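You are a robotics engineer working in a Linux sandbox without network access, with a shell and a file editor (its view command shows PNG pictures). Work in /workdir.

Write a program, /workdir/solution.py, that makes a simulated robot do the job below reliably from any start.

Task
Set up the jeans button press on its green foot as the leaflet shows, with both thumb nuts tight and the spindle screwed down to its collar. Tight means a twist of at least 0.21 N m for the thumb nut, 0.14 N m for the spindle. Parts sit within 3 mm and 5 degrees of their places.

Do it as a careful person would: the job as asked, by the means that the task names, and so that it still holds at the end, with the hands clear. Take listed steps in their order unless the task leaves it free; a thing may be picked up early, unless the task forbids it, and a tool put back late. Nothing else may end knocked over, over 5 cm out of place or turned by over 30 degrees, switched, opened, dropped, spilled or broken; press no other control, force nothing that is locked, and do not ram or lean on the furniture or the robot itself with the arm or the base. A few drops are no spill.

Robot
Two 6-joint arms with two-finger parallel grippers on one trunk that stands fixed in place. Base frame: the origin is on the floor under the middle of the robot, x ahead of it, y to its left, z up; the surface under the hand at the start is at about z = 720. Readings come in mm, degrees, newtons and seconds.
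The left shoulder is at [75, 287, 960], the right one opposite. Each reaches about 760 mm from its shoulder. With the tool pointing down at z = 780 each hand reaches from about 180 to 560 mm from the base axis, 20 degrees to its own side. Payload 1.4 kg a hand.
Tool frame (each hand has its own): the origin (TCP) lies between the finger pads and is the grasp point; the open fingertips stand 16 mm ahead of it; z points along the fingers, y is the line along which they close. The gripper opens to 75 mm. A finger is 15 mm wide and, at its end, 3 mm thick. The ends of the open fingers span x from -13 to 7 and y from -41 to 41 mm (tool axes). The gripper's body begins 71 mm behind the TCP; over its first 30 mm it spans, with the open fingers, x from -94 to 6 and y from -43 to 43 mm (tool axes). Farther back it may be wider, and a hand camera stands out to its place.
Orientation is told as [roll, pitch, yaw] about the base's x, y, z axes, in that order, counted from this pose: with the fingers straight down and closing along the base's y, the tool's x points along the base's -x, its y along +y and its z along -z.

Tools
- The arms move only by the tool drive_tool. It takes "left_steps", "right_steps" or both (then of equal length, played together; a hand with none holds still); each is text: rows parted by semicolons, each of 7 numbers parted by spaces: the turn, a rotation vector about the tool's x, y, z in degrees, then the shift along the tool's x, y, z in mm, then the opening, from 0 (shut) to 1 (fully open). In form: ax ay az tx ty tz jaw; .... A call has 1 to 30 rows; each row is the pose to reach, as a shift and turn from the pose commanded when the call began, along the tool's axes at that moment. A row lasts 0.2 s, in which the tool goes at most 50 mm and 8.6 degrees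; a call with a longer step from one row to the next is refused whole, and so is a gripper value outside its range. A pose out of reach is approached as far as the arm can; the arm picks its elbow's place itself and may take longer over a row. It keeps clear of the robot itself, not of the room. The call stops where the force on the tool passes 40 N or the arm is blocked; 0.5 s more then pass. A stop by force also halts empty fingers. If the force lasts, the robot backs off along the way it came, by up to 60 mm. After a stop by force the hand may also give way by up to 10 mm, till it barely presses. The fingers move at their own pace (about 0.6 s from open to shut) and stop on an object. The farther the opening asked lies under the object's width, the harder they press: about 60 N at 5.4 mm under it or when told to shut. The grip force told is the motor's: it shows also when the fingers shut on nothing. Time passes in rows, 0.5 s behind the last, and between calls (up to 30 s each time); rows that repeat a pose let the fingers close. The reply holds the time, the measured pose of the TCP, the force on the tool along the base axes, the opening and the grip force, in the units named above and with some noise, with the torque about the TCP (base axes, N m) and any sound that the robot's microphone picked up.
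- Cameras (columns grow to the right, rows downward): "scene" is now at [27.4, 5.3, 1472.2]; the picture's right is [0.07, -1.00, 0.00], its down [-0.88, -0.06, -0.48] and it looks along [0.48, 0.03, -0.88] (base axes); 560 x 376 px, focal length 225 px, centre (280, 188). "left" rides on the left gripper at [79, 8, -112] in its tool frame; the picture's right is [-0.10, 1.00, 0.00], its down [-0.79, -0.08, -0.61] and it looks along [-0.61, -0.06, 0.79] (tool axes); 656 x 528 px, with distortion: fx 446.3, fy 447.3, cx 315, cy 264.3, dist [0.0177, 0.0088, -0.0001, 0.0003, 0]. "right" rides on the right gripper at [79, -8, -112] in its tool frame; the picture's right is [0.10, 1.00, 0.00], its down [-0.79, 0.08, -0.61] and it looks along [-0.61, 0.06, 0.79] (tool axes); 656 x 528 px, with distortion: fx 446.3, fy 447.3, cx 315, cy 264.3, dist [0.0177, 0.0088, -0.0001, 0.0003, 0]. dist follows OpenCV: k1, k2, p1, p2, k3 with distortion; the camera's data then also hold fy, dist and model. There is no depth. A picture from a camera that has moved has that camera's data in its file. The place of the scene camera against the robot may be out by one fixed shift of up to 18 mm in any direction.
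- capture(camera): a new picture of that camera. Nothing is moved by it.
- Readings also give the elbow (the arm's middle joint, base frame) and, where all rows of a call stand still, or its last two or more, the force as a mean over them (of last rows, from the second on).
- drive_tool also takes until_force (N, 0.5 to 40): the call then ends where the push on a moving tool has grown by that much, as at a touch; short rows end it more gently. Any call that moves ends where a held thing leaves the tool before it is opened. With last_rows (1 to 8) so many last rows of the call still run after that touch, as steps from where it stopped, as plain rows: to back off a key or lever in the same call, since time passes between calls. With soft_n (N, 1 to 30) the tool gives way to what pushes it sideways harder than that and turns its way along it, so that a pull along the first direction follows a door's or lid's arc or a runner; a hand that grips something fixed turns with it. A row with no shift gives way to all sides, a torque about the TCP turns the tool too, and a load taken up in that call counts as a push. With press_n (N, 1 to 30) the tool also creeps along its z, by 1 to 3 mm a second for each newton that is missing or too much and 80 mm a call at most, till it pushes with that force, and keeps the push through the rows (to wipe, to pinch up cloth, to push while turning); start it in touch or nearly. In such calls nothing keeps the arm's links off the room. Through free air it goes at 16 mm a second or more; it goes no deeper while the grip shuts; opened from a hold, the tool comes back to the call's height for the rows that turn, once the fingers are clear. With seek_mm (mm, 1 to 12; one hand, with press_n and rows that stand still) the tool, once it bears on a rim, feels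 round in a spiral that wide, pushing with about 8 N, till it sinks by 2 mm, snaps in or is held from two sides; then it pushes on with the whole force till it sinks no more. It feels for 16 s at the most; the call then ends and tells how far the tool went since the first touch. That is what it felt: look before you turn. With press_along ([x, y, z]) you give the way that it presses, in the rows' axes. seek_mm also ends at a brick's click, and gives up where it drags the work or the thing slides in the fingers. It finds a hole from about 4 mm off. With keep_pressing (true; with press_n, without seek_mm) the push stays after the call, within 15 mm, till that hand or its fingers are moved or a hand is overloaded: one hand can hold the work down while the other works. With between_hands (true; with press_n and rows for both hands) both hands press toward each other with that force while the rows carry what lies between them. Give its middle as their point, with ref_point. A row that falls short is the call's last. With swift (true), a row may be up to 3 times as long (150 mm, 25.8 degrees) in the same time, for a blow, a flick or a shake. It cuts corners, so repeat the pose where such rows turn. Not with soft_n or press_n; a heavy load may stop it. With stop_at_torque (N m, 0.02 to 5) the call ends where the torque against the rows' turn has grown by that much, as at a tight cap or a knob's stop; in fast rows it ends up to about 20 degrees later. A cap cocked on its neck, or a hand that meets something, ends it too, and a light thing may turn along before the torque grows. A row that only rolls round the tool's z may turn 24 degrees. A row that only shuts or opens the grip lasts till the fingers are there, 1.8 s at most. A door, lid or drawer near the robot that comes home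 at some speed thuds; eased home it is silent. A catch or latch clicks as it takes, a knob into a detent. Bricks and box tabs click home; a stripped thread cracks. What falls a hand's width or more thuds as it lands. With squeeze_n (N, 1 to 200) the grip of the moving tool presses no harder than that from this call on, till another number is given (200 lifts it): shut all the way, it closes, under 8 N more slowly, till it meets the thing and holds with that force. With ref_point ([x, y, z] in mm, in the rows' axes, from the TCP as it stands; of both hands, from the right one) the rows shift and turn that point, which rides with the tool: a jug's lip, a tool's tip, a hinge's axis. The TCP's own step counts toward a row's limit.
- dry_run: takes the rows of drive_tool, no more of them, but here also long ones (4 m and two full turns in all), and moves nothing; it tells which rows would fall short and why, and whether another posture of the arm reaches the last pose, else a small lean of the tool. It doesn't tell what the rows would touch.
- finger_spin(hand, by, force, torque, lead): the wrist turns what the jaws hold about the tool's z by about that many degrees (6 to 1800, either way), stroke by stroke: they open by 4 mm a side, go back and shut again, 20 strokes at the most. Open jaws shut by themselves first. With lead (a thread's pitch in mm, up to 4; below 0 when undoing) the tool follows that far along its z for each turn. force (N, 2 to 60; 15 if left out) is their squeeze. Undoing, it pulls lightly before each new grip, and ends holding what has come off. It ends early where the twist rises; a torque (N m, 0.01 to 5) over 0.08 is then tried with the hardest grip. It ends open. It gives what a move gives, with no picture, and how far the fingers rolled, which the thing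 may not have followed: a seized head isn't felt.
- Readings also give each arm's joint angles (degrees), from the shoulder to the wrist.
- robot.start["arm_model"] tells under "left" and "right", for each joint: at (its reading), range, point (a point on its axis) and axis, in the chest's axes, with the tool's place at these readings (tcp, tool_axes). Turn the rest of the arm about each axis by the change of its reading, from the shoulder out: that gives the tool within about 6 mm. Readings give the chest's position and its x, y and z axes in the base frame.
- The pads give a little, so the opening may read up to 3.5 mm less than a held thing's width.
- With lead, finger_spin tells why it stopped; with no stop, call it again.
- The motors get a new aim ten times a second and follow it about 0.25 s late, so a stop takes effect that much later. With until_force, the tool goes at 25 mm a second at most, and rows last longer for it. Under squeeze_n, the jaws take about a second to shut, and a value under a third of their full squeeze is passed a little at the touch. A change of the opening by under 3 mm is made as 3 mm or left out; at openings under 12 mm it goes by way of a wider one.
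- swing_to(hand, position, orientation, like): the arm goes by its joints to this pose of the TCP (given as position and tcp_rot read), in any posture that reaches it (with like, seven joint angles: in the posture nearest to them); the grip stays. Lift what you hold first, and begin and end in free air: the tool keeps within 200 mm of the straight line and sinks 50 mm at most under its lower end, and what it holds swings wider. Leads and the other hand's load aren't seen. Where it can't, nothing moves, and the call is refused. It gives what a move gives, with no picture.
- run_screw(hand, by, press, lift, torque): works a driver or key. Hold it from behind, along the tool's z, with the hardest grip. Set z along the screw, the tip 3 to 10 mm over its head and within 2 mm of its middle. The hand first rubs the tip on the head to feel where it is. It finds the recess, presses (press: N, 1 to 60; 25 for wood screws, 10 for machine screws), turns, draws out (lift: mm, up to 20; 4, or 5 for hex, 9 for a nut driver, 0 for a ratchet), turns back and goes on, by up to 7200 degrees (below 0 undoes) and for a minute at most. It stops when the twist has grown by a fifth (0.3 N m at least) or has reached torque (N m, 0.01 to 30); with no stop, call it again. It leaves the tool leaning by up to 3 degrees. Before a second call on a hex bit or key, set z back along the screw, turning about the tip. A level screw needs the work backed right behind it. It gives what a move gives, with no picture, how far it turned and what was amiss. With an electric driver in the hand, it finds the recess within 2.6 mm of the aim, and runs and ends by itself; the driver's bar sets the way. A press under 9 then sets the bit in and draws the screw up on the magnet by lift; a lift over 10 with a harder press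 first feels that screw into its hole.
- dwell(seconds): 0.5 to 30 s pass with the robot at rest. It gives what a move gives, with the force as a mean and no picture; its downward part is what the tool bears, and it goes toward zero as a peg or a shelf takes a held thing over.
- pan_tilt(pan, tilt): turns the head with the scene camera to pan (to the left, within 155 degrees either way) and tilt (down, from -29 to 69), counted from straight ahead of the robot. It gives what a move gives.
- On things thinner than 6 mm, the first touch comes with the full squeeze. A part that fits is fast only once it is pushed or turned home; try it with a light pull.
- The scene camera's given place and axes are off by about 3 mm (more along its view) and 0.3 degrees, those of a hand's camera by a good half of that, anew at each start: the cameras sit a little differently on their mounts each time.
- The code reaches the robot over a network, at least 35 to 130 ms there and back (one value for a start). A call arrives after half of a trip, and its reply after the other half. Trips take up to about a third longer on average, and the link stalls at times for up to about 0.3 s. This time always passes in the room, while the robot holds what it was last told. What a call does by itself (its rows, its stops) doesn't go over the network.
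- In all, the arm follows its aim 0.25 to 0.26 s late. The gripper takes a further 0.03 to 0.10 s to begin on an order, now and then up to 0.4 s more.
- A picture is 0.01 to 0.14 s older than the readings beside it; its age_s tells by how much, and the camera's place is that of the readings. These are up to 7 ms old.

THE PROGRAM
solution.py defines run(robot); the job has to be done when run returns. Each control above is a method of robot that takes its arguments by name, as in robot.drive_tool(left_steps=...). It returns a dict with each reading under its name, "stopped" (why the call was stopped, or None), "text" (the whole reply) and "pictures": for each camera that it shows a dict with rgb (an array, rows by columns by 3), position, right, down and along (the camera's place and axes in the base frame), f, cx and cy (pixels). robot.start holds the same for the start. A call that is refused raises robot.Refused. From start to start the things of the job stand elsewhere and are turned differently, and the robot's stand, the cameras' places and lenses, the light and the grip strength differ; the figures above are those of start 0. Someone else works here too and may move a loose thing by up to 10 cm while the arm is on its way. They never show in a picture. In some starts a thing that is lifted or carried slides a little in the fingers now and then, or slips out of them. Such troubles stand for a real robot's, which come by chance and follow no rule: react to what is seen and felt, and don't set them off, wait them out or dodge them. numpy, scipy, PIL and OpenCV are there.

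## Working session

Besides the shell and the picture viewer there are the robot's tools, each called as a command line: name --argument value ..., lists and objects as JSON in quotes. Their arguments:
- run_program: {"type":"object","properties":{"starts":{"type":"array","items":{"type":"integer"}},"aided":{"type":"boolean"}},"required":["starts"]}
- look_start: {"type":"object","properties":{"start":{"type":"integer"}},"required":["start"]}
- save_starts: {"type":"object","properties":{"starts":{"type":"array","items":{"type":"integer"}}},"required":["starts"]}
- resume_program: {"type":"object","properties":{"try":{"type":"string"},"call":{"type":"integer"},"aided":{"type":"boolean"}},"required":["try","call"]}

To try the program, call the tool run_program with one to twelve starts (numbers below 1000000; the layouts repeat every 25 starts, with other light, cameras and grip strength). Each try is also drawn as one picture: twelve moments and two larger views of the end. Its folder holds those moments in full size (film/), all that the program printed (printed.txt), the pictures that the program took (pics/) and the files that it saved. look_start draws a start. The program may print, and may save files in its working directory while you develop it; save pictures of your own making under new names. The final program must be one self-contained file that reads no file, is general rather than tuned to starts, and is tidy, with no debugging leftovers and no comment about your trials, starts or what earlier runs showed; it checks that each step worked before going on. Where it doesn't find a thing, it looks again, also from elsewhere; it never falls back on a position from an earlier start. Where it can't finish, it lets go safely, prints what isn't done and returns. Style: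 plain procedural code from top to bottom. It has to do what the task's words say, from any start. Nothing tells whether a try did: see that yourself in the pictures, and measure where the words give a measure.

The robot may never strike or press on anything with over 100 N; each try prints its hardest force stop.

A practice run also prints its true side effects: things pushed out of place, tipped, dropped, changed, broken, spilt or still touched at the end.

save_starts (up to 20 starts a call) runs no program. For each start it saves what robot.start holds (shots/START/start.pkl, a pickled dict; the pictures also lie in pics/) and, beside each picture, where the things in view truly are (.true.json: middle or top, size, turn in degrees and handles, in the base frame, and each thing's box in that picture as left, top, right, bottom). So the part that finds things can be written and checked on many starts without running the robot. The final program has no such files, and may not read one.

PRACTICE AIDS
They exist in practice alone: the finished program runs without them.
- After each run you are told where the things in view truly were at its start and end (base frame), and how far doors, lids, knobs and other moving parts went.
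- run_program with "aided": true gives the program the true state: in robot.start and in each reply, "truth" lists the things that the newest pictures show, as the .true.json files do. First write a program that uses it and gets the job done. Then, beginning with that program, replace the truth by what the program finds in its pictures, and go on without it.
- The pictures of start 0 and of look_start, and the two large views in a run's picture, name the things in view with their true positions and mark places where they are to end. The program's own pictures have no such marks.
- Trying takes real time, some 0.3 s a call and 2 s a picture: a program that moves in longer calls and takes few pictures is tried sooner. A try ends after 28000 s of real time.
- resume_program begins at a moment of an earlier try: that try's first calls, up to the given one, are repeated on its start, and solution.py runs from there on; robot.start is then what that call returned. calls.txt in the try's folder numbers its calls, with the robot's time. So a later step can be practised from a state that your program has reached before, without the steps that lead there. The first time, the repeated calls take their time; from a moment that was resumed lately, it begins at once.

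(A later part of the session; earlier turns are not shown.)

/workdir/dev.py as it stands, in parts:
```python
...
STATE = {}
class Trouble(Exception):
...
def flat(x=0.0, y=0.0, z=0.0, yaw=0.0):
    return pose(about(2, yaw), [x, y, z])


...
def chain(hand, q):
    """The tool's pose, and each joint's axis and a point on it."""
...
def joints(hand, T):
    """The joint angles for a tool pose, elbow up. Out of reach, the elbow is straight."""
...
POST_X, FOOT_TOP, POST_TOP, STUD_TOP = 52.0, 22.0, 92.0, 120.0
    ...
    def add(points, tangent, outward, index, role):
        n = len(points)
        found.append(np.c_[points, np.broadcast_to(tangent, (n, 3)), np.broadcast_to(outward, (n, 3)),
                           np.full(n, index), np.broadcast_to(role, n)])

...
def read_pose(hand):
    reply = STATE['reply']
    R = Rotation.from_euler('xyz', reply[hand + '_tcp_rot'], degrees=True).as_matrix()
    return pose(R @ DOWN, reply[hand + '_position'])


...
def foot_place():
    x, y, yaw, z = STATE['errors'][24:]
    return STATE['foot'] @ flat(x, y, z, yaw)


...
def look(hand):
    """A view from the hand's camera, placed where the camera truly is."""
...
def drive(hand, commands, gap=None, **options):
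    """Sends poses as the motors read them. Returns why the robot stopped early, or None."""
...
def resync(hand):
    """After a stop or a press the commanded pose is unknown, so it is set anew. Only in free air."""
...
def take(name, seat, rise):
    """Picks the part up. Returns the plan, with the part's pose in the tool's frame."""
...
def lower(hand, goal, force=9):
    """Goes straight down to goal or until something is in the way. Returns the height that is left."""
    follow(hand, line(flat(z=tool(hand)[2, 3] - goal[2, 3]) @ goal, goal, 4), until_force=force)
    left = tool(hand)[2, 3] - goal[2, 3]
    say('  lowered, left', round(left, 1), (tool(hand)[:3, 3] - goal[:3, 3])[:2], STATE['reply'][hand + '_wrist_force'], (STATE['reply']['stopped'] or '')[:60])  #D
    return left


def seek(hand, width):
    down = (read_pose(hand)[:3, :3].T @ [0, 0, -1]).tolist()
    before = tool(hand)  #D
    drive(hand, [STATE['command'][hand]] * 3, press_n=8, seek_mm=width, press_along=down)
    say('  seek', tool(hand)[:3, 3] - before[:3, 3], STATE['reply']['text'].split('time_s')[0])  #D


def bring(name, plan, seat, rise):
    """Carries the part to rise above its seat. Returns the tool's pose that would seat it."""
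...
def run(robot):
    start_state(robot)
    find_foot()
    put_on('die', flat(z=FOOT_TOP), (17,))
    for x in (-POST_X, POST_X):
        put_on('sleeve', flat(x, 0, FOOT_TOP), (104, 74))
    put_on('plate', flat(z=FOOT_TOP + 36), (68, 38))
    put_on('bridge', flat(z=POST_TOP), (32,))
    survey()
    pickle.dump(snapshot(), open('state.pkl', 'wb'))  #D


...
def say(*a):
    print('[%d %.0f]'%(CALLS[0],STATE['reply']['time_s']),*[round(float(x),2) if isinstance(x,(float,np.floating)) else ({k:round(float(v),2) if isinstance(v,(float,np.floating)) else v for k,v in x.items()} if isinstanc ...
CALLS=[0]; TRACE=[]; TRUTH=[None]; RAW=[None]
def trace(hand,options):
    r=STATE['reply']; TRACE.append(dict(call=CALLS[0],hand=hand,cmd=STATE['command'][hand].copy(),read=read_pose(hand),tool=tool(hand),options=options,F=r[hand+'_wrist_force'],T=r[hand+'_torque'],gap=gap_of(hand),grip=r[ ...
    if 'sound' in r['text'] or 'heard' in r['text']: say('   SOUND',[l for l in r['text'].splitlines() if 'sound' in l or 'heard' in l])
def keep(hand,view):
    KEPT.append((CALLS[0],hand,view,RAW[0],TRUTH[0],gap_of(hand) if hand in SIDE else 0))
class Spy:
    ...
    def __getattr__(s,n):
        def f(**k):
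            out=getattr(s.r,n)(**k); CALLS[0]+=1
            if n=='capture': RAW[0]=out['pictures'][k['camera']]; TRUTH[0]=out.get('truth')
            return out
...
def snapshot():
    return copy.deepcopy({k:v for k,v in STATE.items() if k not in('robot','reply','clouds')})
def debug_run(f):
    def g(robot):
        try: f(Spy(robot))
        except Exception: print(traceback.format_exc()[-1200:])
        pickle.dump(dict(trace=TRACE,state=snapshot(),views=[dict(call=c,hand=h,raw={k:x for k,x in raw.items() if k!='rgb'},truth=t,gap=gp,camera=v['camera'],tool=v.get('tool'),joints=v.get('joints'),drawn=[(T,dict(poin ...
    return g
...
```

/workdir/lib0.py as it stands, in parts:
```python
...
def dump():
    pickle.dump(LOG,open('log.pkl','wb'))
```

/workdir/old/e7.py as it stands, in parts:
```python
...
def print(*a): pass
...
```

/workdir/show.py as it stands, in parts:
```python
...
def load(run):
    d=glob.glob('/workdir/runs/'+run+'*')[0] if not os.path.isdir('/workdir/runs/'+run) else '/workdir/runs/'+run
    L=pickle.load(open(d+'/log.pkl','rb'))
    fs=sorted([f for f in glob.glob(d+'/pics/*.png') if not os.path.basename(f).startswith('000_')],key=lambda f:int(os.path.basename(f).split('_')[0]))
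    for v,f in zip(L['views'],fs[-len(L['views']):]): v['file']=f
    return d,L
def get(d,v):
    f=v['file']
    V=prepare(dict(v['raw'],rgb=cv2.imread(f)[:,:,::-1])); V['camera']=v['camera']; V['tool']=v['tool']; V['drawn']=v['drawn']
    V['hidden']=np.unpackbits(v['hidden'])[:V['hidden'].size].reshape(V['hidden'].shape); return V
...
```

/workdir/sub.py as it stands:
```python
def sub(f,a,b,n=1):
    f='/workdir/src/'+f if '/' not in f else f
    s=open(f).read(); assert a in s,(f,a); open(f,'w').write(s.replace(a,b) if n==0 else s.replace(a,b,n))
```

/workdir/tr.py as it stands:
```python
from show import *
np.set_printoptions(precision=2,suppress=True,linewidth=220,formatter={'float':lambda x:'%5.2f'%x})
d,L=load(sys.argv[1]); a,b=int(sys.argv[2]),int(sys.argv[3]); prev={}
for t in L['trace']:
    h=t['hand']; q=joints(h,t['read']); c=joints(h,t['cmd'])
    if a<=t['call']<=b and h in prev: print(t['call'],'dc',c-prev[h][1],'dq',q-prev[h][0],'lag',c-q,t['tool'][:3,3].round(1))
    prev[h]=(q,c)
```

View /workdir/v/a.png

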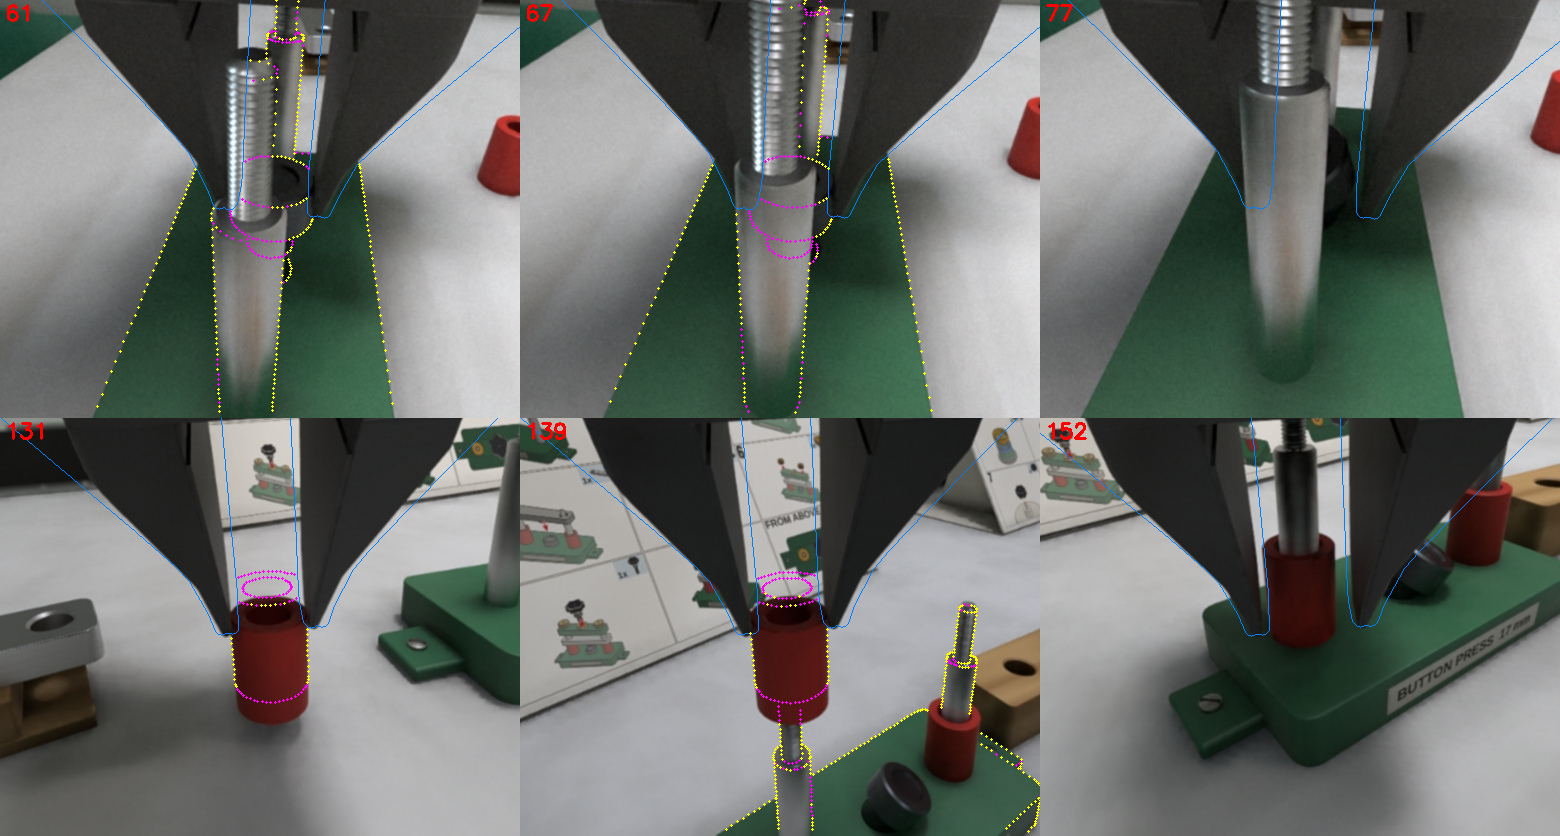

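```bash
cd /workdir
cat > build.py <<'EOF'
import glob,sys,re,pickle,zlib,base64
def source(final=False,extra=(),saved=''):
    fs=sorted(glob.glob('/workdir/src/[a-y]_*.py')); t=''.join(open(f).read() for f in fs)
    if final: t=''.join(l for l in t.splitlines(True) if not l.rstrip().endswith('#D'))
    else: t+=open('/workdir/src/z_debug.py').read()+saved+''.join(open(e).read() for e in extra)
    return t
if __name__=='__main__':
    final='final' in sys.argv; saved=''
    for a in sys.argv[1:]:
        if a.startswith('at='):
            run,call=a[3:].split(':'); d=(glob.glob('/workdir/runs/'+run)+sorted(glob.glob('/workdir/runs/'+run+'*')))[0]; L=pickle.load(open(d+'/log.pkl','rb'))
            S=L.get('snaps',{}).get(int(call)); S=pickle.loads(S) if S else L['state']
            S['surroundings']=[m.clip(0,255).astype('uint8') for m in L['state']['surroundings']]
            saved='\nSAVED=(%s,%r)\n'%(call,base64.b64encode(zlib.compress(pickle.dumps(S))))
    t=source(final,[a for a in sys.argv[1:] if a.endswith('.py')],saved)
    open('/workdir/solution.py','w').write(t); open('/workdir/dev.py','w').write(source()); compile(t,'s','exec'); print(len(t.splitlines()),'lines')
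EOF
cat > e1.py <<'EOF'
from sub import sub
sub('z_debug.py',"            out=getattr(s.r,n)(**k); CALLS[0]+=1","            SNAPS[CALLS[0]]=pickle.dumps({a:v for a,v in STATE.items() if a not in('robot','reply','clouds','surroundings')})\n            out=getattr(s.r,n)(**k); CALLS[0]+=1")
sub('z_debug.py',"CALLS=[0];","SNAPS={}; CALLS=[0];")
sub('z_debug.py',"dict(trace=TRACE,","dict(snaps=SNAPS,trace=TRACE,")
sub('z_debug.py',"text=r['text'].split('time_s')[0]))","text=extra(r)))")
sub('z_debug.py',"def keep(","""def extra(r):
    return ' | '.join(l for l in r['text'].splitlines() if not l.startswith(('time_s','left_','right_','chest','head pan')))
def restore(robot):
    import zlib,base64
    STATE.clear(); STATE.update(pickle.loads(zlib.decompress(base64.b64decode(SAVED[1])))); CALLS[0]=SAVED[0]
    STATE.update(robot=robot,reply=robot.start,clouds={}); STATE['surroundings']=[m.astype(float) for m in STATE['surroundings']]
def truth(name):
    return [(np.array(t.get('middle',t.get('top'))),t.get('turn',t.get('turn_deg'))) for t in TRUTH[0] or [] if name in t['name']]
def keep(""")
sub('z_debug.py',"if 'sound' in r['text'] or 'heard' in r['text']: say('   SOUND',[l for l in r['text'].splitlines() if 'sound' in l or 'heard' in l])","if 'sound' in r['text'] or 'heard' in r['text']: say('   SOUND',extra(r))")
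sub('h_task.py',"STATE['reply']['text'].split('time_s')[0])","extra(STATE['reply']))")
sub('h_task.py',"    pickle.dump(snapshot(), open('state.pkl', 'wb'))  #D\n","")
EOF
python3 e1.py; python3 - <<'EOF'
from show import *
d,L=load('014')
print(L['views'][-2]['truth'][:3])
EOF
cat > x3.py <<'EOF'
def run(robot):
    restore(robot)
    seat=flat(-POST_X,0,STUD_TOP)
    plan=take('nut',foot_place()@seat,4); hand=plan['hand']
    STATE['plan']=plan
    goal=bring('nut',plan,seat,4)
    STATE['goal']=goal
    lower(hand,flat(z=-8)@goal,12)
    v=look(hand); say(truth('nut'), extra(STATE['reply']))
    look(hand)
run=debug_run(run)
EOF
python3 build.py x3.py at=014:241
```

```text
[{'name': 'cup die', 'centre': [415.0, 47.0, 749.0], 'size': [28.0, 28.0, 27.0], 'yaw': -53.0, 'tilt': 28, 'foot_top_z': [729.0, 770.0]}, {'name': 'punch plate', 'centre': [417.0, 50.0, 781.0], 'size': [136.0, 32.0, 26.0], 'yaw': 90.0, 'tilt': 3, 'foot_top_z': [766.0, 796.0]}, {'name': 'bridge', 'centre': [416.0, 50.0, 825.0], 'size': [136.0, 32.0, 26.0], 'yaw': 90.0, 'tilt': 0, 'foot_top_z': [812.0, 838.0]}]
1233 lines
```

resume_program --try "014_start0" --call 241 --aided true

```text
start 0: the program ran to its end; ended at 432 s after 34 calls; force stops 0; side effects: press nut0 is still touched; picture: runs/015_start0/film.png
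truly, at the start (base frame, mm): cup die middle [437.0, -98.0, 756.0], turned -97.0 degrees; punch plate middle [431.0, 342.0, 743.0], turned -79.0 degrees; bridge middle [257.0, 10.0, 733.0], turned 108.0 degrees; spring sleeve middle [541.0, 149.0, 738.0], turned 28.0 degrees; spring sleeve middle [396.0, 216.0, 738.0], turned -64.0 degrees; thumb nut middle [375.0, -266.0, 728.0], turned -21.0 degrees; thumb nut middle [299.0, -253.0, 728.0], turned 111.0 degrees; spindle middle [426.0, -183.0, 765.0], turned -97.0 degrees; die block middle [431.0, -143.0, 738.0], turned -97.0 degrees; scrap tray middle [417.0, -425.0, 737.0], turned -90.0 degrees; plate rest middle [431.0, 342.0, 731.0], turned -79.0 degrees
truly, at the end (base frame, mm): cup die middle [415.0, 47.0, 749.0], turned -53.0 degrees; punch plate middle [417.0, 50.0, 781.0], turned 90.0 degrees; bridge middle [416.0, 50.0, 825.0], turned 90.0 degrees; spring sleeve middle [417.0, -2.0, 760.0], turned 8.0 degrees; spring sleeve middle [418.0, 102.0, 760.0], turned -82.0 degrees; thumb nut middle [417.0, -2.0, 845.0], turned 131.0 degrees; thumb nut middle [299.0, -253.0, 728.0], turned 111.0 degrees; spindle middle [425.0, -183.0, 765.0], turned -96.0 degrees; die block middle [429.0, -144.0, 738.0], turned -96.0 degrees; leaflet middle [752.0, 8.0, 853.0], turned -85.0 degrees; plate rest middle [430.0, 341.0, 731.0], turned -79.0 degrees; scrap tray middle [417.0, -425.0, 737.0], turned -90.0 degrees
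[242 393] survey [('nut', 0.89, array([ 289., -252.])), ('nut', 0.88, array([ 364., -265.])), ('full block', 0.88, array([ 418., -137.])), ('plate on rest', 0.73, array([423., 349.]))]
[242 393] plan nut {'ease': 0.99, 'hand': 'right', 'tilt': 15, 'yaw': 0.0, 'seat_yaw': 151.13}
[245 398]   locate nut 0.9 0.69 85 [ 366.6 -262.5  717.6] [ 2.2  2.1 -2.4 -0.   0.  -0. ]
[248 403]   locate nut 0.9 0.62 75 [ 365.6 -262.2  716.9] [-1.1  0.3 -0.7  0.   0.  -0. ]
[254 408]     settled 4 [-5.2 -1.2  1.2] 1.44
[255 410]   gripped 26.9 27.6 [ 2.5 -0.9 -1.7  0.   0.7 -0.3]
[258 413]   in hand nut 0.45 34 [ 0.6 -0.4  0.2 -0.1 -0.  -0. ] y 0.6
[263 422]   in hand nut 0.47 36 [ 0. -0.  0. -0. -0. -0.] y 0.6
[263 422]   press 0.83 159 [ 1.9  1.2 -0.3  0.1 -0.   0.2]
[264 423]     settled 1 [-0.   0.1 -0.8] 0.26
[266 424]   in hand nut 0.49 37 [-0.   0.   0.  -0.  -0.1 -0. ] y 0.6
[266 424]   press 0.81 152 [ 2.1  0.8  0.5  0.  -0.1  0.3]
[270 428]     settled 4 [-2.3 -1.2 -2.4] 0.54
[271 429]   lowered, left 2.8 [-0.2 -1.2] [6.4, 4.1, 3.3] 
[273 430] [(array(None, dtype=object), None), (array(None, dtype=object), None)]
```

```bash
cd /workdir; python3 - <<'EOF'
from sub import sub
sub('z_debug.py',"[(np.array(t.get('middle',t.get('top'))),t.get('turn',t.get('turn_deg'))) for","[(t['centre'],t['yaw'],t.get('tilt')) for")
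EOF
python3 build.py; python3 tr.py 015 246 272; python3 tr.py 014 170 190;  python3 show.py 015 248 258 266 273
```

```text
1220 lines
246 dc [-3.26 47.79 -15.84 -25.59  2.46  3.26] dq [-3.32 44.17 -14.13 -24.84  1.76  3.22] lag [-0.51  3.03  3.02 -5.38 -0.25  0.03] [365.80 -261.20 794.90]
249 dc [ 0.47  3.37  0.96 -4.66 -1.26 -1.11] dq [-0.08  6.49  4.22 -10.32 -0.56 -0.71] lag [ 0.03 -0.08 -0.23  0.29 -0.95 -0.38] [357.10 -263.80 752.10]
250 dc [ 0.23  3.21 -0.76 -3.76 -0.17  0.00] dq [ 0.04  3.07 -0.05 -2.61 -0.03  0.04] lag [ 0.23  0.06 -0.94 -0.87 -1.09 -0.42] [357.10 -263.70 738.00]
251 dc [ 0.20  0.58 -0.33 -1.47 -0.15 -0.06] dq [ 0.34  0.16 -0.24  0.24 -0.33 -0.52] lag [ 0.09  0.49 -1.03 -2.57 -0.91  0.05] [357.30 -262.40 737.80]
252 dc [-0.80  0.43 -0.09 -1.70  1.34  0.96] dq [-0.34  0.19 -0.30  0.27  0.29  0.23] lag [-0.37  0.73 -0.82 -4.54  0.13  0.78] [357.90 -263.50 737.60]
253 dc [ 0.57 -0.49  1.44  2.12 -0.93  0.00] dq [ 0.02  0.01  0.04 -0.12 -0.19  0.08] lag [ 0.18  0.24  0.58 -2.30 -0.61  0.70] [358.10 -264.00 737.50]
254 dc [ 0.18  0.24  0.16 -1.85  0.93  0.16] dq [-0.02 -0.00 -0.04  0.01  0.20  0.02] lag [ 0.38  0.47  0.78 -4.16  0.12  0.84] [358.30 -263.50 737.60]
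255 dc [ 0.00  0.00  0.00  0.00  0.00  0.00] dq [ 0.11  0.01  0.14 -0.85 -0.06  0.50] lag [ 0.27  0.46  0.63 -3.30  0.18  0.34] [360.70 -263.20 737.40]
256 dc [-0.00 -6.11 -1.91  8.65  0.00  0.00] dq [-0.00 -3.23 -0.19  0.28  0.05  0.33] lag [ 0.28 -2.42 -1.09  5.08  0.14  0.01] [372.70 -261.80 754.10]
259 dc [-0.68 -18.17 -12.43 27.51 -0.37  0.18] dq [-1.32 -20.95 -9.34 26.34  0.06  1.04] lag [ 0.91  0.36 -4.18  6.24 -0.29 -0.85] [378.20 -269.20 885.80]
261 dc [34.27 43.81 -56.98 37.90 15.92 117.45] dq [35.08 43.71 -61.67 44.13 14.95 115.85] lag [ 0.11  0.46  0.51  0.01  0.68  0.76] [412.20  1.30 867.30]
264 dc [ 0.11 -1.26  0.94 -0.99  0.23  0.11] dq [ 0.04  0.00  0.97 -0.85  0.39  0.37] lag [ 0.18 -0.81  0.48 -0.13  0.52  0.50] [410.60  2.00 863.00]
267 dc [ 0.08 -0.00 -1.34  1.05 -1.22 -1.05] dq [ 0.12 -0.02  0.10  0.41 -0.28 -0.11] lag [ 0.14 -0.79 -0.96  0.51 -0.42 -0.44] [408.90  0.60 862.80]
268 dc [ 0.00 -0.00 -0.46 -0.91  0.00 -0.18] dq [ 0.10  0.02 -1.14 -0.15 -0.09 -0.46] lag [ 0.04 -0.80 -0.29 -0.24 -0.32 -0.17] [412.80  4.60 867.50]
269 dc [-0.34  0.00  1.49  0.00  0.94  0.90] dq [-0.17  0.07  0.37  0.01  0.39  0.44] lag [-0.14 -0.87  0.83 -0.25  0.23  0.29] [411.70  3.50 865.40]
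270 dc [ 0.34 -0.07  0.31  0.00 -0.94 -0.71] dq [ 0.18 -0.05  0.84 -0.02 -0.38 -0.10] lag [ 0.03 -0.89  0.29 -0.23 -0.33 -0.32] [408.70  1.20 862.20]
271 dc [-0.34  1.87  1.47 -2.38  0.94 -0.07] dq [-0.15 -0.03  1.58 -2.18 -0.00 -0.47] lag [-0.16  1.00  0.17 -0.43  0.61  0.07] [410.60  1.10 855.40]
170 dc [-0.10 -9.22 -11.52 21.65  0.10  0.01] dq [ 0.09 -10.86 -12.66 21.22  0.01 -0.17] lag [-0.14 -0.37 -0.21  0.62 -0.32  0.07] [420.80 346.30 906.30]
172 dc [-40.63 16.34 -21.16  3.45 -14.11 -124.11] dq [-40.54 16.48 -20.26  3.19 -14.15 -123.70] lag [-0.23 -0.52 -1.11  0.89 -0.28 -0.34] [407.00 104.90 889.10]
173 dc [-6.50  3.52  2.37 -6.24 -2.24 -19.78] dq [-6.35  3.56  0.23 -4.43 -2.36 -20.04] lag [-0.38 -0.55  1.04 -0.92 -0.16 -0.08] [403.90 57.50 861.20]
176 dc [ 0.62 -2.50  1.93 -2.19 -0.85  1.21] dq [ 0.22 -0.24  2.28 -2.87 -0.51  0.71] lag [ 0.02 -2.81  0.69 -0.23 -0.50  0.42] [403.70 57.40 852.90]
177 dc [-0.34 -1.73 -1.07  0.95 -0.15 -0.75] dq [-0.13 -1.98 -0.13  0.88 -0.40 -0.35] lag [-0.18 -2.56 -0.25 -0.16 -0.24  0.02] [402.90 55.40 867.40]
178 dc [ 0.34  3.45  0.93 -1.00  1.08  0.71] dq [ 0.06  0.13 -0.03 -0.40  0.22  0.37] lag [ 0.09  0.76  0.72 -0.76  0.62  0.36] [404.60 55.30 866.70]
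181 dc [ 0.24  0.18  0.08 -0.36  0.08 -0.74] dq [ 0.02  0.01  0.01 -0.00 -0.02 -0.12] lag [ 0.31  0.93  0.79 -1.12  0.72 -0.27] [404.70 55.40 866.60]
182 dc [ 0.11  0.11  0.17 -0.42  0.11  0.00] dq [ 0.04 -0.02  1.16 -1.22  0.05 -0.03] lag [ 0.39  1.06 -0.21 -0.32  0.78 -0.24] [404.20 56.40 861.80]
183 dc [ 0.07  0.13 -1.38  1.49  0.06  0.71] dq [ 0.16 -0.12 -0.28  0.66  0.07  0.09] lag [ 0.30  1.31 -1.31  0.51  0.77  0.39] [404.10 58.20 863.80]
184 dc [-0.61  0.25 -0.72  0.14 -0.00  0.00] dq [-0.33  0.05 -0.74  0.14 -0.12  0.03] lag [ 0.01  1.51 -1.29  0.52  0.89  0.36] [405.00 54.00 866.50]
185 dc [ 0.34  2.18  5.23 -6.72  0.11 -0.71] dq [ 0.25  1.19  4.59 -6.43  0.07 -0.03] lag [ 0.11  2.51 -0.65  0.22  0.93 -0.32] [406.10 55.70 838.80]
186 dc [ 0.00  1.00 -0.80  0.85  0.04  0.00] dq [-0.09  1.28 -0.09  0.23  0.02 -0.06] lag [ 0.20  2.22 -1.36  0.84  0.95 -0.26] [403.30 57.10 830.10]
187 dc [ 0.08 -2.79 -0.72  0.45  0.00  0.00] dq [ 0.14 -0.16 -1.30  0.89  0.01 -0.05] lag [ 0.14 -0.41 -0.78  0.40  0.94 -0.22] [407.10 55.60 836.60]
188 dc [-0.42 -0.12  1.54 -1.32 -0.00  0.71] dq [-0.32 -0.31  0.48 -0.70  0.12  0.10] lag [ 0.03 -0.21  0.28 -0.22  0.82  0.39] [406.60 53.40 836.80]
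189 dc [ 0.34  1.48  0.10  0.95 -1.28  0.00] dq [ 0.31  0.15  0.51  0.10 -0.61  0.09] lag [ 0.07  1.12 -0.13  0.63  0.16  0.30] [403.90 56.00 833.60]
190 dc [-0.37  3.48  3.34 -7.77  1.19 -0.78] dq [-0.46  0.18  0.69 -1.62  0.86  0.05] lag [ 0.16  4.41  2.53 -5.52  0.49 -0.52] [405.30 53.80 829.60]
```

View /workdir/v/a.png

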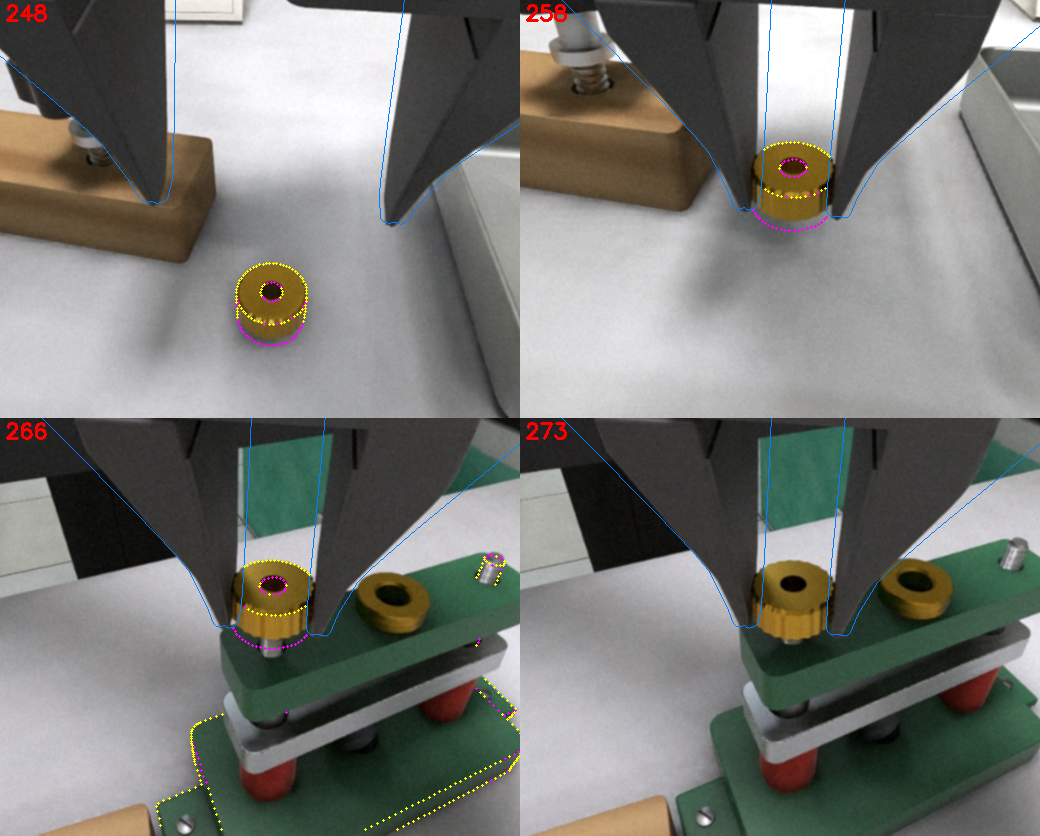

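```bash
cd /workdir; cat > tq.py <<'EOF'
from show import *
np.set_printoptions(precision=2,suppress=True,linewidth=220,formatter={'float':lambda x:'%5.2f'%x})
d,L=load(sys.argv[1]); a,b=int(sys.argv[2]),int(sys.argv[3]); prev={}; D=[]
for t in L['trace']:
    h=t['hand']; q=joints(h,t['read']); c=joints(h,t['cmd']); T,ax,pt=chain(h,q)
    tau=np.cross(ax,T[:3,3]-pt)@np.array(t['F'])/1000+ax@np.array(t['T'])
    if a<=t['call']<=b and h in prev: print(t['call'],h[0],'dq',q-prev[h][0],'lag',c-q,'tau',-tau,'S' if t['stopped'] else '')
    prev[h]=(q,c)
EOF
python3 tq.py 014 157 190; python3 tq.py 014 82 110
```

```text
157 l dq [-9.15 38.57  5.69 -18.10 10.24 107.36] lag [-0.20  0.42  0.67 -0.90  0.51  0.33] tau [-0.04 -0.01 -0.55 -0.55  0.03  0.16] 
160 l dq [ 7.06  6.35 10.48 -17.92  4.89 -5.16] lag [ 0.32  1.23 -0.25 -0.31  0.62 -0.34] tau [ 0.31  0.71  0.54  0.01  0.28 -0.05] 
163 l dq [ 0.09  3.19  1.03 -3.52  0.05  0.71] lag [ 0.49  1.01 -0.17 -0.56  0.56 -0.11] tau [ 0.21  0.09 -1.06 -0.90  0.12  0.26] 
164 l dq [ 0.37  2.48  0.57 -3.69 -0.34 -0.35] lag [ 0.27  0.88  0.06 -0.49 -0.12 -0.65] tau [ 0.15 -0.06 -1.14 -0.83  0.02  0.12] 
165 l dq [-0.42  0.50  0.43 -0.88  0.39 -0.19] lag [-0.04  0.85 -0.15 -0.30  0.42 -0.63] tau [-0.26  0.42  0.49  0.19 -0.02 -0.07] 
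166 l dq [-0.10 -0.01  0.11 -0.38 -0.01  0.05] lag [ 0.06  0.87 -0.26  0.08  0.43 -0.68] tau [-0.20  1.04  0.71  0.18  0.05 -0.02] 
167 l dq [-0.11 -4.44 -2.04  6.69  0.11  0.04] lag [ 0.05 -2.02 -1.35  0.20 -0.42 -0.11] tau [-0.05 -2.42 -1.61 -0.09 -0.11  0.03] 
170 l dq [ 0.09 -10.86 -12.66 21.22  0.01 -0.17] lag [-0.14 -0.37 -0.21  0.62 -0.32  0.07] tau [ 0.37 -2.91 -2.30 -0.20  0.03  0.01] 
172 l dq [-40.54 16.48 -20.26  3.19 -14.15 -123.70] lag [-0.23 -0.52 -1.11  0.89 -0.28 -0.34] tau [-0.54 -1.55 -0.51  0.47 -0.21  0.06] 
173 l dq [-6.35  3.56  0.23 -4.43 -2.36 -20.04] lag [-0.38 -0.55  1.04 -0.92 -0.16 -0.08] tau [ 0.28  0.07  1.35  1.32  0.10  0.14] 
176 l dq [ 0.22 -0.24  2.28 -2.87 -0.51  0.71] lag [ 0.02 -2.81  0.69 -0.23 -0.50  0.42] tau [ 0.12 -0.94  1.60  2.11 -0.03  0.36] 
177 l dq [-0.13 -1.98 -0.13  0.88 -0.40 -0.35] lag [-0.18 -2.56 -0.25 -0.16 -0.24  0.02] tau [ 0.29 -2.78 -1.97 -0.28  0.13 -0.12] 
178 l dq [ 0.06  0.13 -0.03 -0.40  0.22  0.37] lag [ 0.09  0.76  0.72 -0.76  0.62  0.36] tau [ 0.06 -1.52 -0.63  0.23  0.01  0.08] 
181 l dq [ 0.02  0.01  0.01 -0.00 -0.02 -0.12] lag [ 0.31  0.93  0.79 -1.12  0.72 -0.27] tau [ 0.14 -0.91  0.18  0.70  0.10  0.13] 
182 l dq [ 0.04 -0.02  1.16 -1.22  0.05 -0.03] lag [ 0.39  1.06 -0.21 -0.32  0.78 -0.24] tau [ 0.11 -1.05  0.21  0.78  0.10  0.11] 
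183 l dq [ 0.16 -0.12 -0.28  0.66  0.07  0.09] lag [ 0.30  1.31 -1.31  0.51  0.77  0.39] tau [ 0.07 -1.68 -0.26  0.71  0.17  0.14] 
184 l dq [-0.33  0.05 -0.74  0.14 -0.12  0.03] lag [ 0.01  1.51 -1.29  0.52  0.89  0.36] tau [-0.38 -2.99 -2.94 -1.13 -0.08 -0.07] 
185 l dq [ 0.25  1.19  4.59 -6.43  0.07 -0.03] lag [ 0.11  2.51 -0.65  0.22  0.93 -0.32] tau [-0.16 -0.70 -0.55 -0.18 -0.01 -0.03] 
186 l dq [-0.09  1.28 -0.09  0.23  0.02 -0.06] lag [ 0.20  2.22 -1.36  0.84  0.95 -0.26] tau [ 0.07 -1.58 -0.56  0.31  0.10  0.04] 
187 l dq [ 0.14 -0.16 -1.30  0.89  0.01 -0.05] lag [ 0.14 -0.41 -0.78  0.40  0.94 -0.22] tau [ 0.04 -2.96 -2.21 -0.45  0.14 -0.07] 
188 l dq [-0.32 -0.31  0.48 -0.70  0.12  0.10] lag [ 0.03 -0.21  0.28 -0.22  0.82  0.39] tau [ 0.18 -0.91  1.18  1.61  0.13  0.24] 
189 l dq [ 0.31  0.15  0.51  0.10 -0.61  0.09] lag [ 0.07  1.12 -0.13  0.63  0.16  0.30] tau [ 0.29 -2.34 -1.14  0.25  0.11 -0.02] 
190 l dq [-0.46  0.18  0.69 -1.62  0.86  0.05] lag [ 0.16  4.41  2.53 -5.52  0.49 -0.52] tau [ 0.23 -0.63 -0.05  0.29  0.06  0.03] S
82 l dq [-28.05 62.42 -32.60 -10.16  4.87  6.80] lag [-0.74  0.47  0.35 -0.88  0.40  0.19] tau [ 0.26 -0.09 -0.86 -0.98  0.14  0.01] 
85 l dq [-0.54 -6.12 34.67 -53.29 -1.52  0.69] lag [-1.00  0.31  1.66 -1.36 -0.51  0.52] tau [-0.29  0.10 -1.03 -0.86 -0.12  0.03] 
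88 l dq [-0.83  1.74  1.77 -3.75  0.41  0.38] lag [-0.97  0.38  2.00 -1.85  0.19  0.53] tau [-0.29  0.90  0.58  0.17 -0.07  0.05] 
89 l dq [-0.16  2.44  1.47 -4.29 -0.05  0.33] lag [-0.82  0.34  1.54 -1.04 -0.69  0.20] tau [-0.05  0.82  0.42  0.05 -0.00  0.03] 
90 l dq [ 0.05 -0.01  0.19 -0.33 -0.45 -0.03] lag [-0.87  0.36  1.35 -0.72 -0.25  0.23] tau [ 0.04  0.97  0.47  0.08 -0.05  0.02] 
91 l dq [-0.10 -2.17 -0.98  3.34  0.12 -0.02] lag [-0.77 -1.80  0.63 -0.01 -0.37  0.24] tau [-0.32 -1.05 -0.52 -0.10 -0.11  0.01] 
94 l dq [-23.61 -17.98  0.58 18.05  2.12  3.97] lag [-0.77  0.63  0.14 -0.48  0.57  0.29] tau [ 0.03  0.11 -0.95 -0.80  0.01 -0.00] 
97 l dq [ 0.13  1.07 -0.04 -0.52 -0.09 -0.04] lag [-0.53  0.46 -0.39 -0.94 -0.39  0.33] tau [ 0.41 -0.56 -1.96 -1.42  0.12 -0.06] 
98 l dq [-0.10 -0.11 -1.40 -0.31  0.37  0.14] lag [-0.77 -0.93  0.45 -0.63  0.18  0.24] tau [-0.08 -1.68 -2.27 -1.20 -0.00  0.06] 
99 l dq [ 0.16  0.02  0.67  0.23 -0.63 -0.58] lag [-0.93 -1.01  1.33 -0.00 -0.13  0.01] tau [ 0.22  0.97  1.61  0.93  0.04 -0.07] 
100 l dq [-0.15  0.00  0.17  0.11  0.51  0.28] lag [-0.97 -1.10  1.34 -0.11  0.43  0.61] tau [ 0.08  0.37  1.43  1.05  0.03  0.02] 
103 l dq [-0.06  0.01 -0.09  0.09 -0.16  0.22] lag [-0.91 -1.22  0.23 -0.11 -0.42  0.57] tau [-0.11 -1.23 -1.51 -0.72 -0.07  0.05] 
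104 l dq [ 0.29  2.57  3.67 -6.03 -0.03  0.09] lag [-0.62  0.33  1.29 -1.08  0.06 -0.04] tau [ 0.54  1.29  1.16  0.39  0.22 -0.05] 
105 l dq [-0.03 -0.07 -0.22  0.08  0.13 -0.39] lag [-0.96 -1.08  1.51 -1.28  0.42 -0.05] tau [ 0.43  0.35  2.10  1.47  0.12 -0.02] 
106 l dq [-0.16 -0.09  0.20 -0.30 -0.08  0.06] lag [-1.02 -1.20  1.55 -1.17 -0.44  0.61] tau [-0.19  0.36  2.18  1.54 -0.15  0.01] 
107 l dq [ 0.01  0.05  0.03  0.43 -0.18 -0.03] lag [-1.09 -1.37  1.56 -0.36 -0.26  0.86] tau [-0.06  0.41  1.93  1.34 -0.04  0.06] 
108 l dq [-0.17 -0.00  0.04 -0.05  0.45  0.23] lag [-0.99 -1.54  1.53 -1.16  0.23  0.87] tau [-0.14 -0.35  0.11  0.22 -0.02  0.05] 
109 l dq [ 0.46  8.59  5.36 -13.93 -0.47  0.04] lag [-0.73  0.33  1.69 -1.60 -0.31  0.01] tau [ 0.78  0.40  0.26  0.02  0.25 -0.09] 
110 l dq [-0.13  0.03  0.34 -0.68  0.30  0.04] lag [-0.95  0.43  1.91 -2.11  0.40 -0.03] tau [ 0.19  2.58  2.08  0.78  0.04 -0.02] 
```

```bash
cd /workdir; cat > x4.py <<'EOF'
def run(robot):
    restore(robot)
    hand='left'; STATE['load'][hand]=0.45; STATE['gap'][hand]=0
    STATE['adrift'].add(hand); resync(hand)
    G=flat(z=30)@read_pose(hand)
    def approach(G,step,n):
        q=joints(hand,flat(z=step*n+12)@G)+[1,0,0,0,2.5,2.5]
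        drive(hand,[chain(hand,q)[0]]*3)
        drive(hand,[flat(z=step*k)@G for k in range(n,-1,-1)])
        return read_pose(hand)[:3,3]-G[:3,3], joints(hand,G)-joints(hand,read_pose(hand))
    np.set_printoptions(precision=2)
    for step,n in ((3,5),(8,2),(1.5,10)):
        print('step',step)
        for k in range(4): print(*approach(G,step,n))
        for d in ((1,0,0),(2,0,0),(0,1,0),(0,2,0),(0,0,2),(0,0,4),(0,0,6)): print(d,*approach(flat(*d)@G,step,n))
run=debug_run(run)
EOF
python3 build.py x4.py at=014:184
```

```text
1238 lines
```

resume_program --try "014_start0" --call 184

```text
start 0: the program ran to its end; ended at 385 s after 67 calls; force stops 0; side effects: press ram is still touched; picture: runs/016_start0/film.png
truly, at the start (base frame, mm): cup die middle [437.0, -98.0, 756.0], turned -97.0 degrees; punch plate middle [431.0, 342.0, 743.0], turned -79.0 degrees; bridge middle [257.0, 10.0, 733.0], turned 108.0 degrees; spring sleeve middle [541.0, 149.0, 738.0], turned 28.0 degrees; spring sleeve middle [396.0, 216.0, 738.0], turned -64.0 degrees; thumb nut middle [375.0, -266.0, 728.0], turned -21.0 degrees; thumb nut middle [299.0, -253.0, 728.0], turned 111.0 degrees; spindle middle [426.0, -183.0, 765.0], turned -97.0 degrees; die block middle [431.0, -143.0, 738.0], turned -97.0 degrees; scrap tray middle [417.0, -425.0, 737.0], turned -90.0 degrees; plate rest middle [431.0, 342.0, 731.0], turned -79.0 degrees
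truly, at the end (base frame, mm): cup die middle [414.0, 47.0, 750.0], turned -53.0 degrees; punch plate middle [420.0, 53.0, 894.0], turned 92.0 degrees; bridge middle [257.0, 10.0, 733.0], turned 108.0 degrees; spring sleeve middle [417.0, -2.0, 760.0], turned 8.0 degrees; spring sleeve middle [418.0, 102.0, 760.0], turned -82.0 degrees; thumb nut middle [375.0, -266.0, 728.0], turned -21.0 degrees; thumb nut middle [299.0, -253.0, 728.0], turned 111.0 degrees; spindle middle [425.0, -183.0, 765.0], turned -96.0 degrees; die block middle [429.0, -144.0, 738.0], turned -96.0 degrees; plate rest middle [430.0, 341.0, 731.0], turned -79.0 degrees; leaflet middle [752.0, 8.0, 853.0], turned -85.0 degrees; scrap tray middle [417.0, -425.0, 737.0], turned -90.0 degrees; clamp nut middle [407.0, -650.0, 869.0], turned -90.0 degrees; grader lid middle [407.0, -650.0, 844.0], turned -90.0 degrees; red sieve middle [407.0, -650.0, 822.0], turned -90.0 degrees; cracked sieve middle [407.0, -650.0, 801.0], turned -90.0 degrees
step 3
[-1.8  3.2 -8.1] [-0.11 -1.05 -0.08 -0.34 -0.24 -0.43]
[-1.8  4.  -9.5] [-0.21 -1.06 -0.37 -0.15 -0.16 -0.21]
[-2.6  3.8 -7.9] [-0.12 -1.03 -0.07 -0.6  -0.21 -0.39]
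[-1.6  2.8 -6.9] [-0.12 -1.05  0.2  -0.55 -0.17 -0.53]
(1, 0, 0) [-1.1  3.4 -7.1] [-0.18 -0.9  -0.11 -0.24 -0.28 -0.5 ]
(2, 0, 0) [-2.3  3.9 -8.8] [-0.09 -0.84 -0.59  0.01 -0.42 -0.65]
(0, 1, 0) [-1.   4.5 -9.1] [-0.32 -1.28  0.08 -0.52 -0.19 -0.19]
(0, 2, 0) [ -2.6   3.4 -12.8] [-0.07 -1.41 -0.57  0.12 -0.23 -0.22]
(0, 0, 2) [-1.2  4.  -8.3] [-0.21 -1.11 -0.03 -0.38 -0.34 -0.52]
(0, 0, 4) [-1.8  4.1 -9.9] [-0.27 -1.21 -0.21 -0.32 -0.05 -0.24]
(0, 0, 6) [ -2.3   4.5 -12.6] [-0.17 -1.3  -0.69  0.1  -0.33 -0.4 ]
step 8
[-1.2  4.1 -8.8] [-0.31 -1.09 -0.17 -0.25 -0.09 -0.33]
[ -1.7   5.  -10.6] [-0.29 -1.04 -0.67  0.1  -0.27 -0.42]
[5.2 4.5 3. ] [-0.46 -0.95  2.2  -1.71 -1.21 -0.99]
[5.7 6.6 3. ] [-0.7  -0.65  1.7  -1.44 -1.25 -0.87]
(1, 0, 0) [4.2 6.  7.8] [-0.57 -0.36  2.33 -2.35 -1.16 -1.2 ]
(2, 0, 0) [ 6.3  5.3 10.3] [-0.68 -0.16  2.56 -2.16 -1.08 -0.99]
(0, 1, 0) [5.8 5.7 5.6] [-0.62 -0.6   2.21 -1.81 -1.28 -1.26]
(0, 2, 0) [4.3 6.8 4. ] [-0.66 -0.33  1.42 -1.5  -1.12 -0.91]
(0, 0, 2) [5.3 5.7 7.1] [-0.56  0.    1.54 -1.33 -1.32 -1.09]
(0, 0, 4) [ 5.7  5.1 10. ] [-0.6  -0.01  2.22 -1.9  -1.13 -0.98]
(0, 0, 6) [ 4.3  4.3 11. ] [-0.36 -0.06  2.54 -2.32 -1.29 -1.28]
step 1.5
[4.3 4.4 8.4] [-0.4   0.02  1.82 -1.62 -1.22 -1.35]
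[4.  4.6 9.1] [-0.37  0.07  1.9  -1.81 -1.29 -1.28]
[4.2 4.6 8.8] [-0.47  0.06  1.86 -1.73 -1.07 -1.29]
[ 4.5  4.5 10. ] [-0.46  0.09  2.07 -1.9  -1.11 -1.21]
(1, 0, 0) [ 4.6  4.9 10.9] [-0.52  0.3   1.94 -1.84 -1.08 -1.17]
(2, 0, 0) [3.3 5.8 9.3] [-0.5   0.52  1.21 -1.5  -1.07 -0.97]
(0, 1, 0) [4.3 5.1 9.8] [-0.54  0.29  1.71 -1.7  -1.   -1.04]
(0, 2, 0) [4.4 5.9 8.8] [-0.61  0.07  1.85 -1.9  -1.05 -1.03]
(0, 0, 2) [3.3 4.8 9.9] [-0.36  0.3   1.7  -1.78 -1.22 -1.39]
(0, 0, 4) [3.8 5.3 9.1] [-0.43  0.34  1.45 -1.53 -1.22 -1.03]
(0, 0, 6) [ 4.3  4.9 10.4] [-0.46  0.24  1.91 -1.82 -1.15 -1.12]
```

```bash
cd /workdir; python3 - <<'EOF'
from show import *
np.set_printoptions(precision=2,suppress=True,linewidth=220,formatter={'float':lambda x:'%5.2f'%x})
d,L=load('016')
for t in L['trace'][20:32]:
    h=t['hand']; print(t['call'],t['t'],joints(h,t['cmd'])-joints(h,t['read']),t['F'],t['gap'],t['grip'],t['stopped'],t['text'][:300])
print(set(t['text'] for t in L['trace']))
EOF
cat runs/016_start0/calls.txt | tail -45 | head -12
```

```text
206 312.0 [ 0.30 -1.31 -0.90  0.54  0.98  0.55] [-0.9, 0.9, -5.8] 31.6 59.9 None left joints allow a turn about the tool's z of: [60.0, -180.0]
207 313.9 [-0.17 -1.30 -0.69  0.10 -0.33 -0.40] [4.0, -1.1, -2.0] 31.6 59.2 None left joints allow a turn about the tool's z of: [60.0, -180.0]
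208 315.1 [ 0.33 -1.43 -1.30  0.79  0.92  0.46] [-3.8, 0.3, -5.7] 31.6 60.1 None left joints allow a turn about the tool's z of: [60.0, -180.0]
209 316.3 [-0.31 -1.09 -0.17 -0.25 -0.09 -0.33] [2.2, -0.3, -3.9] 31.6 60.0 None left joints allow a turn about the tool's z of: [60.0, -180.0]
210 317.5 [ 0.30 -1.35 -1.70  1.18  0.88  0.57] [-2.8, 2.1, -6.2] 31.6 59.8 None left joints allow a turn about the tool's z of: [60.0, -180.0]
211 318.8 [-0.29 -1.04 -0.67  0.10 -0.27 -0.42] [4.1, -3.0, -2.6] 31.6 60.5 None left joints allow a turn about the tool's z of: [60.0, -180.0]
212 319.9 [ 0.25 -1.35 -2.35  1.37  0.97  0.78] [-1.5, 0.1, -6.5] 31.6 60.0 None left joints allow a turn about the tool's z of: [60.0, -180.0]
213 321.2 [-0.46 -0.95  2.20 -1.71 -1.21 -0.99] [4.1, -2.8, -2.9] 31.6 60.6 None left joints allow a turn about the tool's z of: [60.0, -180.0]
214 322.4 [-0.44 -1.09  1.42 -0.88  0.02  0.08] [-1.5, 0.6, -7.6] 31.6 59.9 None left joints allow a turn about the tool's z of: [60.0, -180.0]
215 323.6 [-0.70 -0.65  1.70 -1.44 -1.25 -0.87] [5.4, -4.5, -2.8] 31.6 59.9 None left joints allow a turn about the tool's z of: [60.0, -180.0]
216 324.8 [-0.01 -0.57  1.18 -1.04 -0.10 -0.36] [-1.0, 1.2, -6.8] 31.6 59.9 None left joints allow a turn about the tool's z of: [60.0, -180.0]
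217 326.0 [-0.57 -0.36  2.33 -2.35 -1.16 -1.20] [4.2, -1.6, -2.7] 31.6 59.9 None left joints allow a turn about the tool's z of: [60.0, -180.0]
{"left joints allow a turn about the tool's z of: [60.0, -180.0]"}
207 313.9 s drive_tool
208 315.1 s drive_tool
209 316.3 s drive_tool
210 317.5 s drive_tool
211 318.8 s drive_tool
212 319.9 s drive_tool
213 321.2 s drive_tool
214 322.4 s drive_tool
215 323.6 s drive_tool
216 324.8 s drive_tool
217 326.0 s drive_tool
218 327.2 s drive_tool
```

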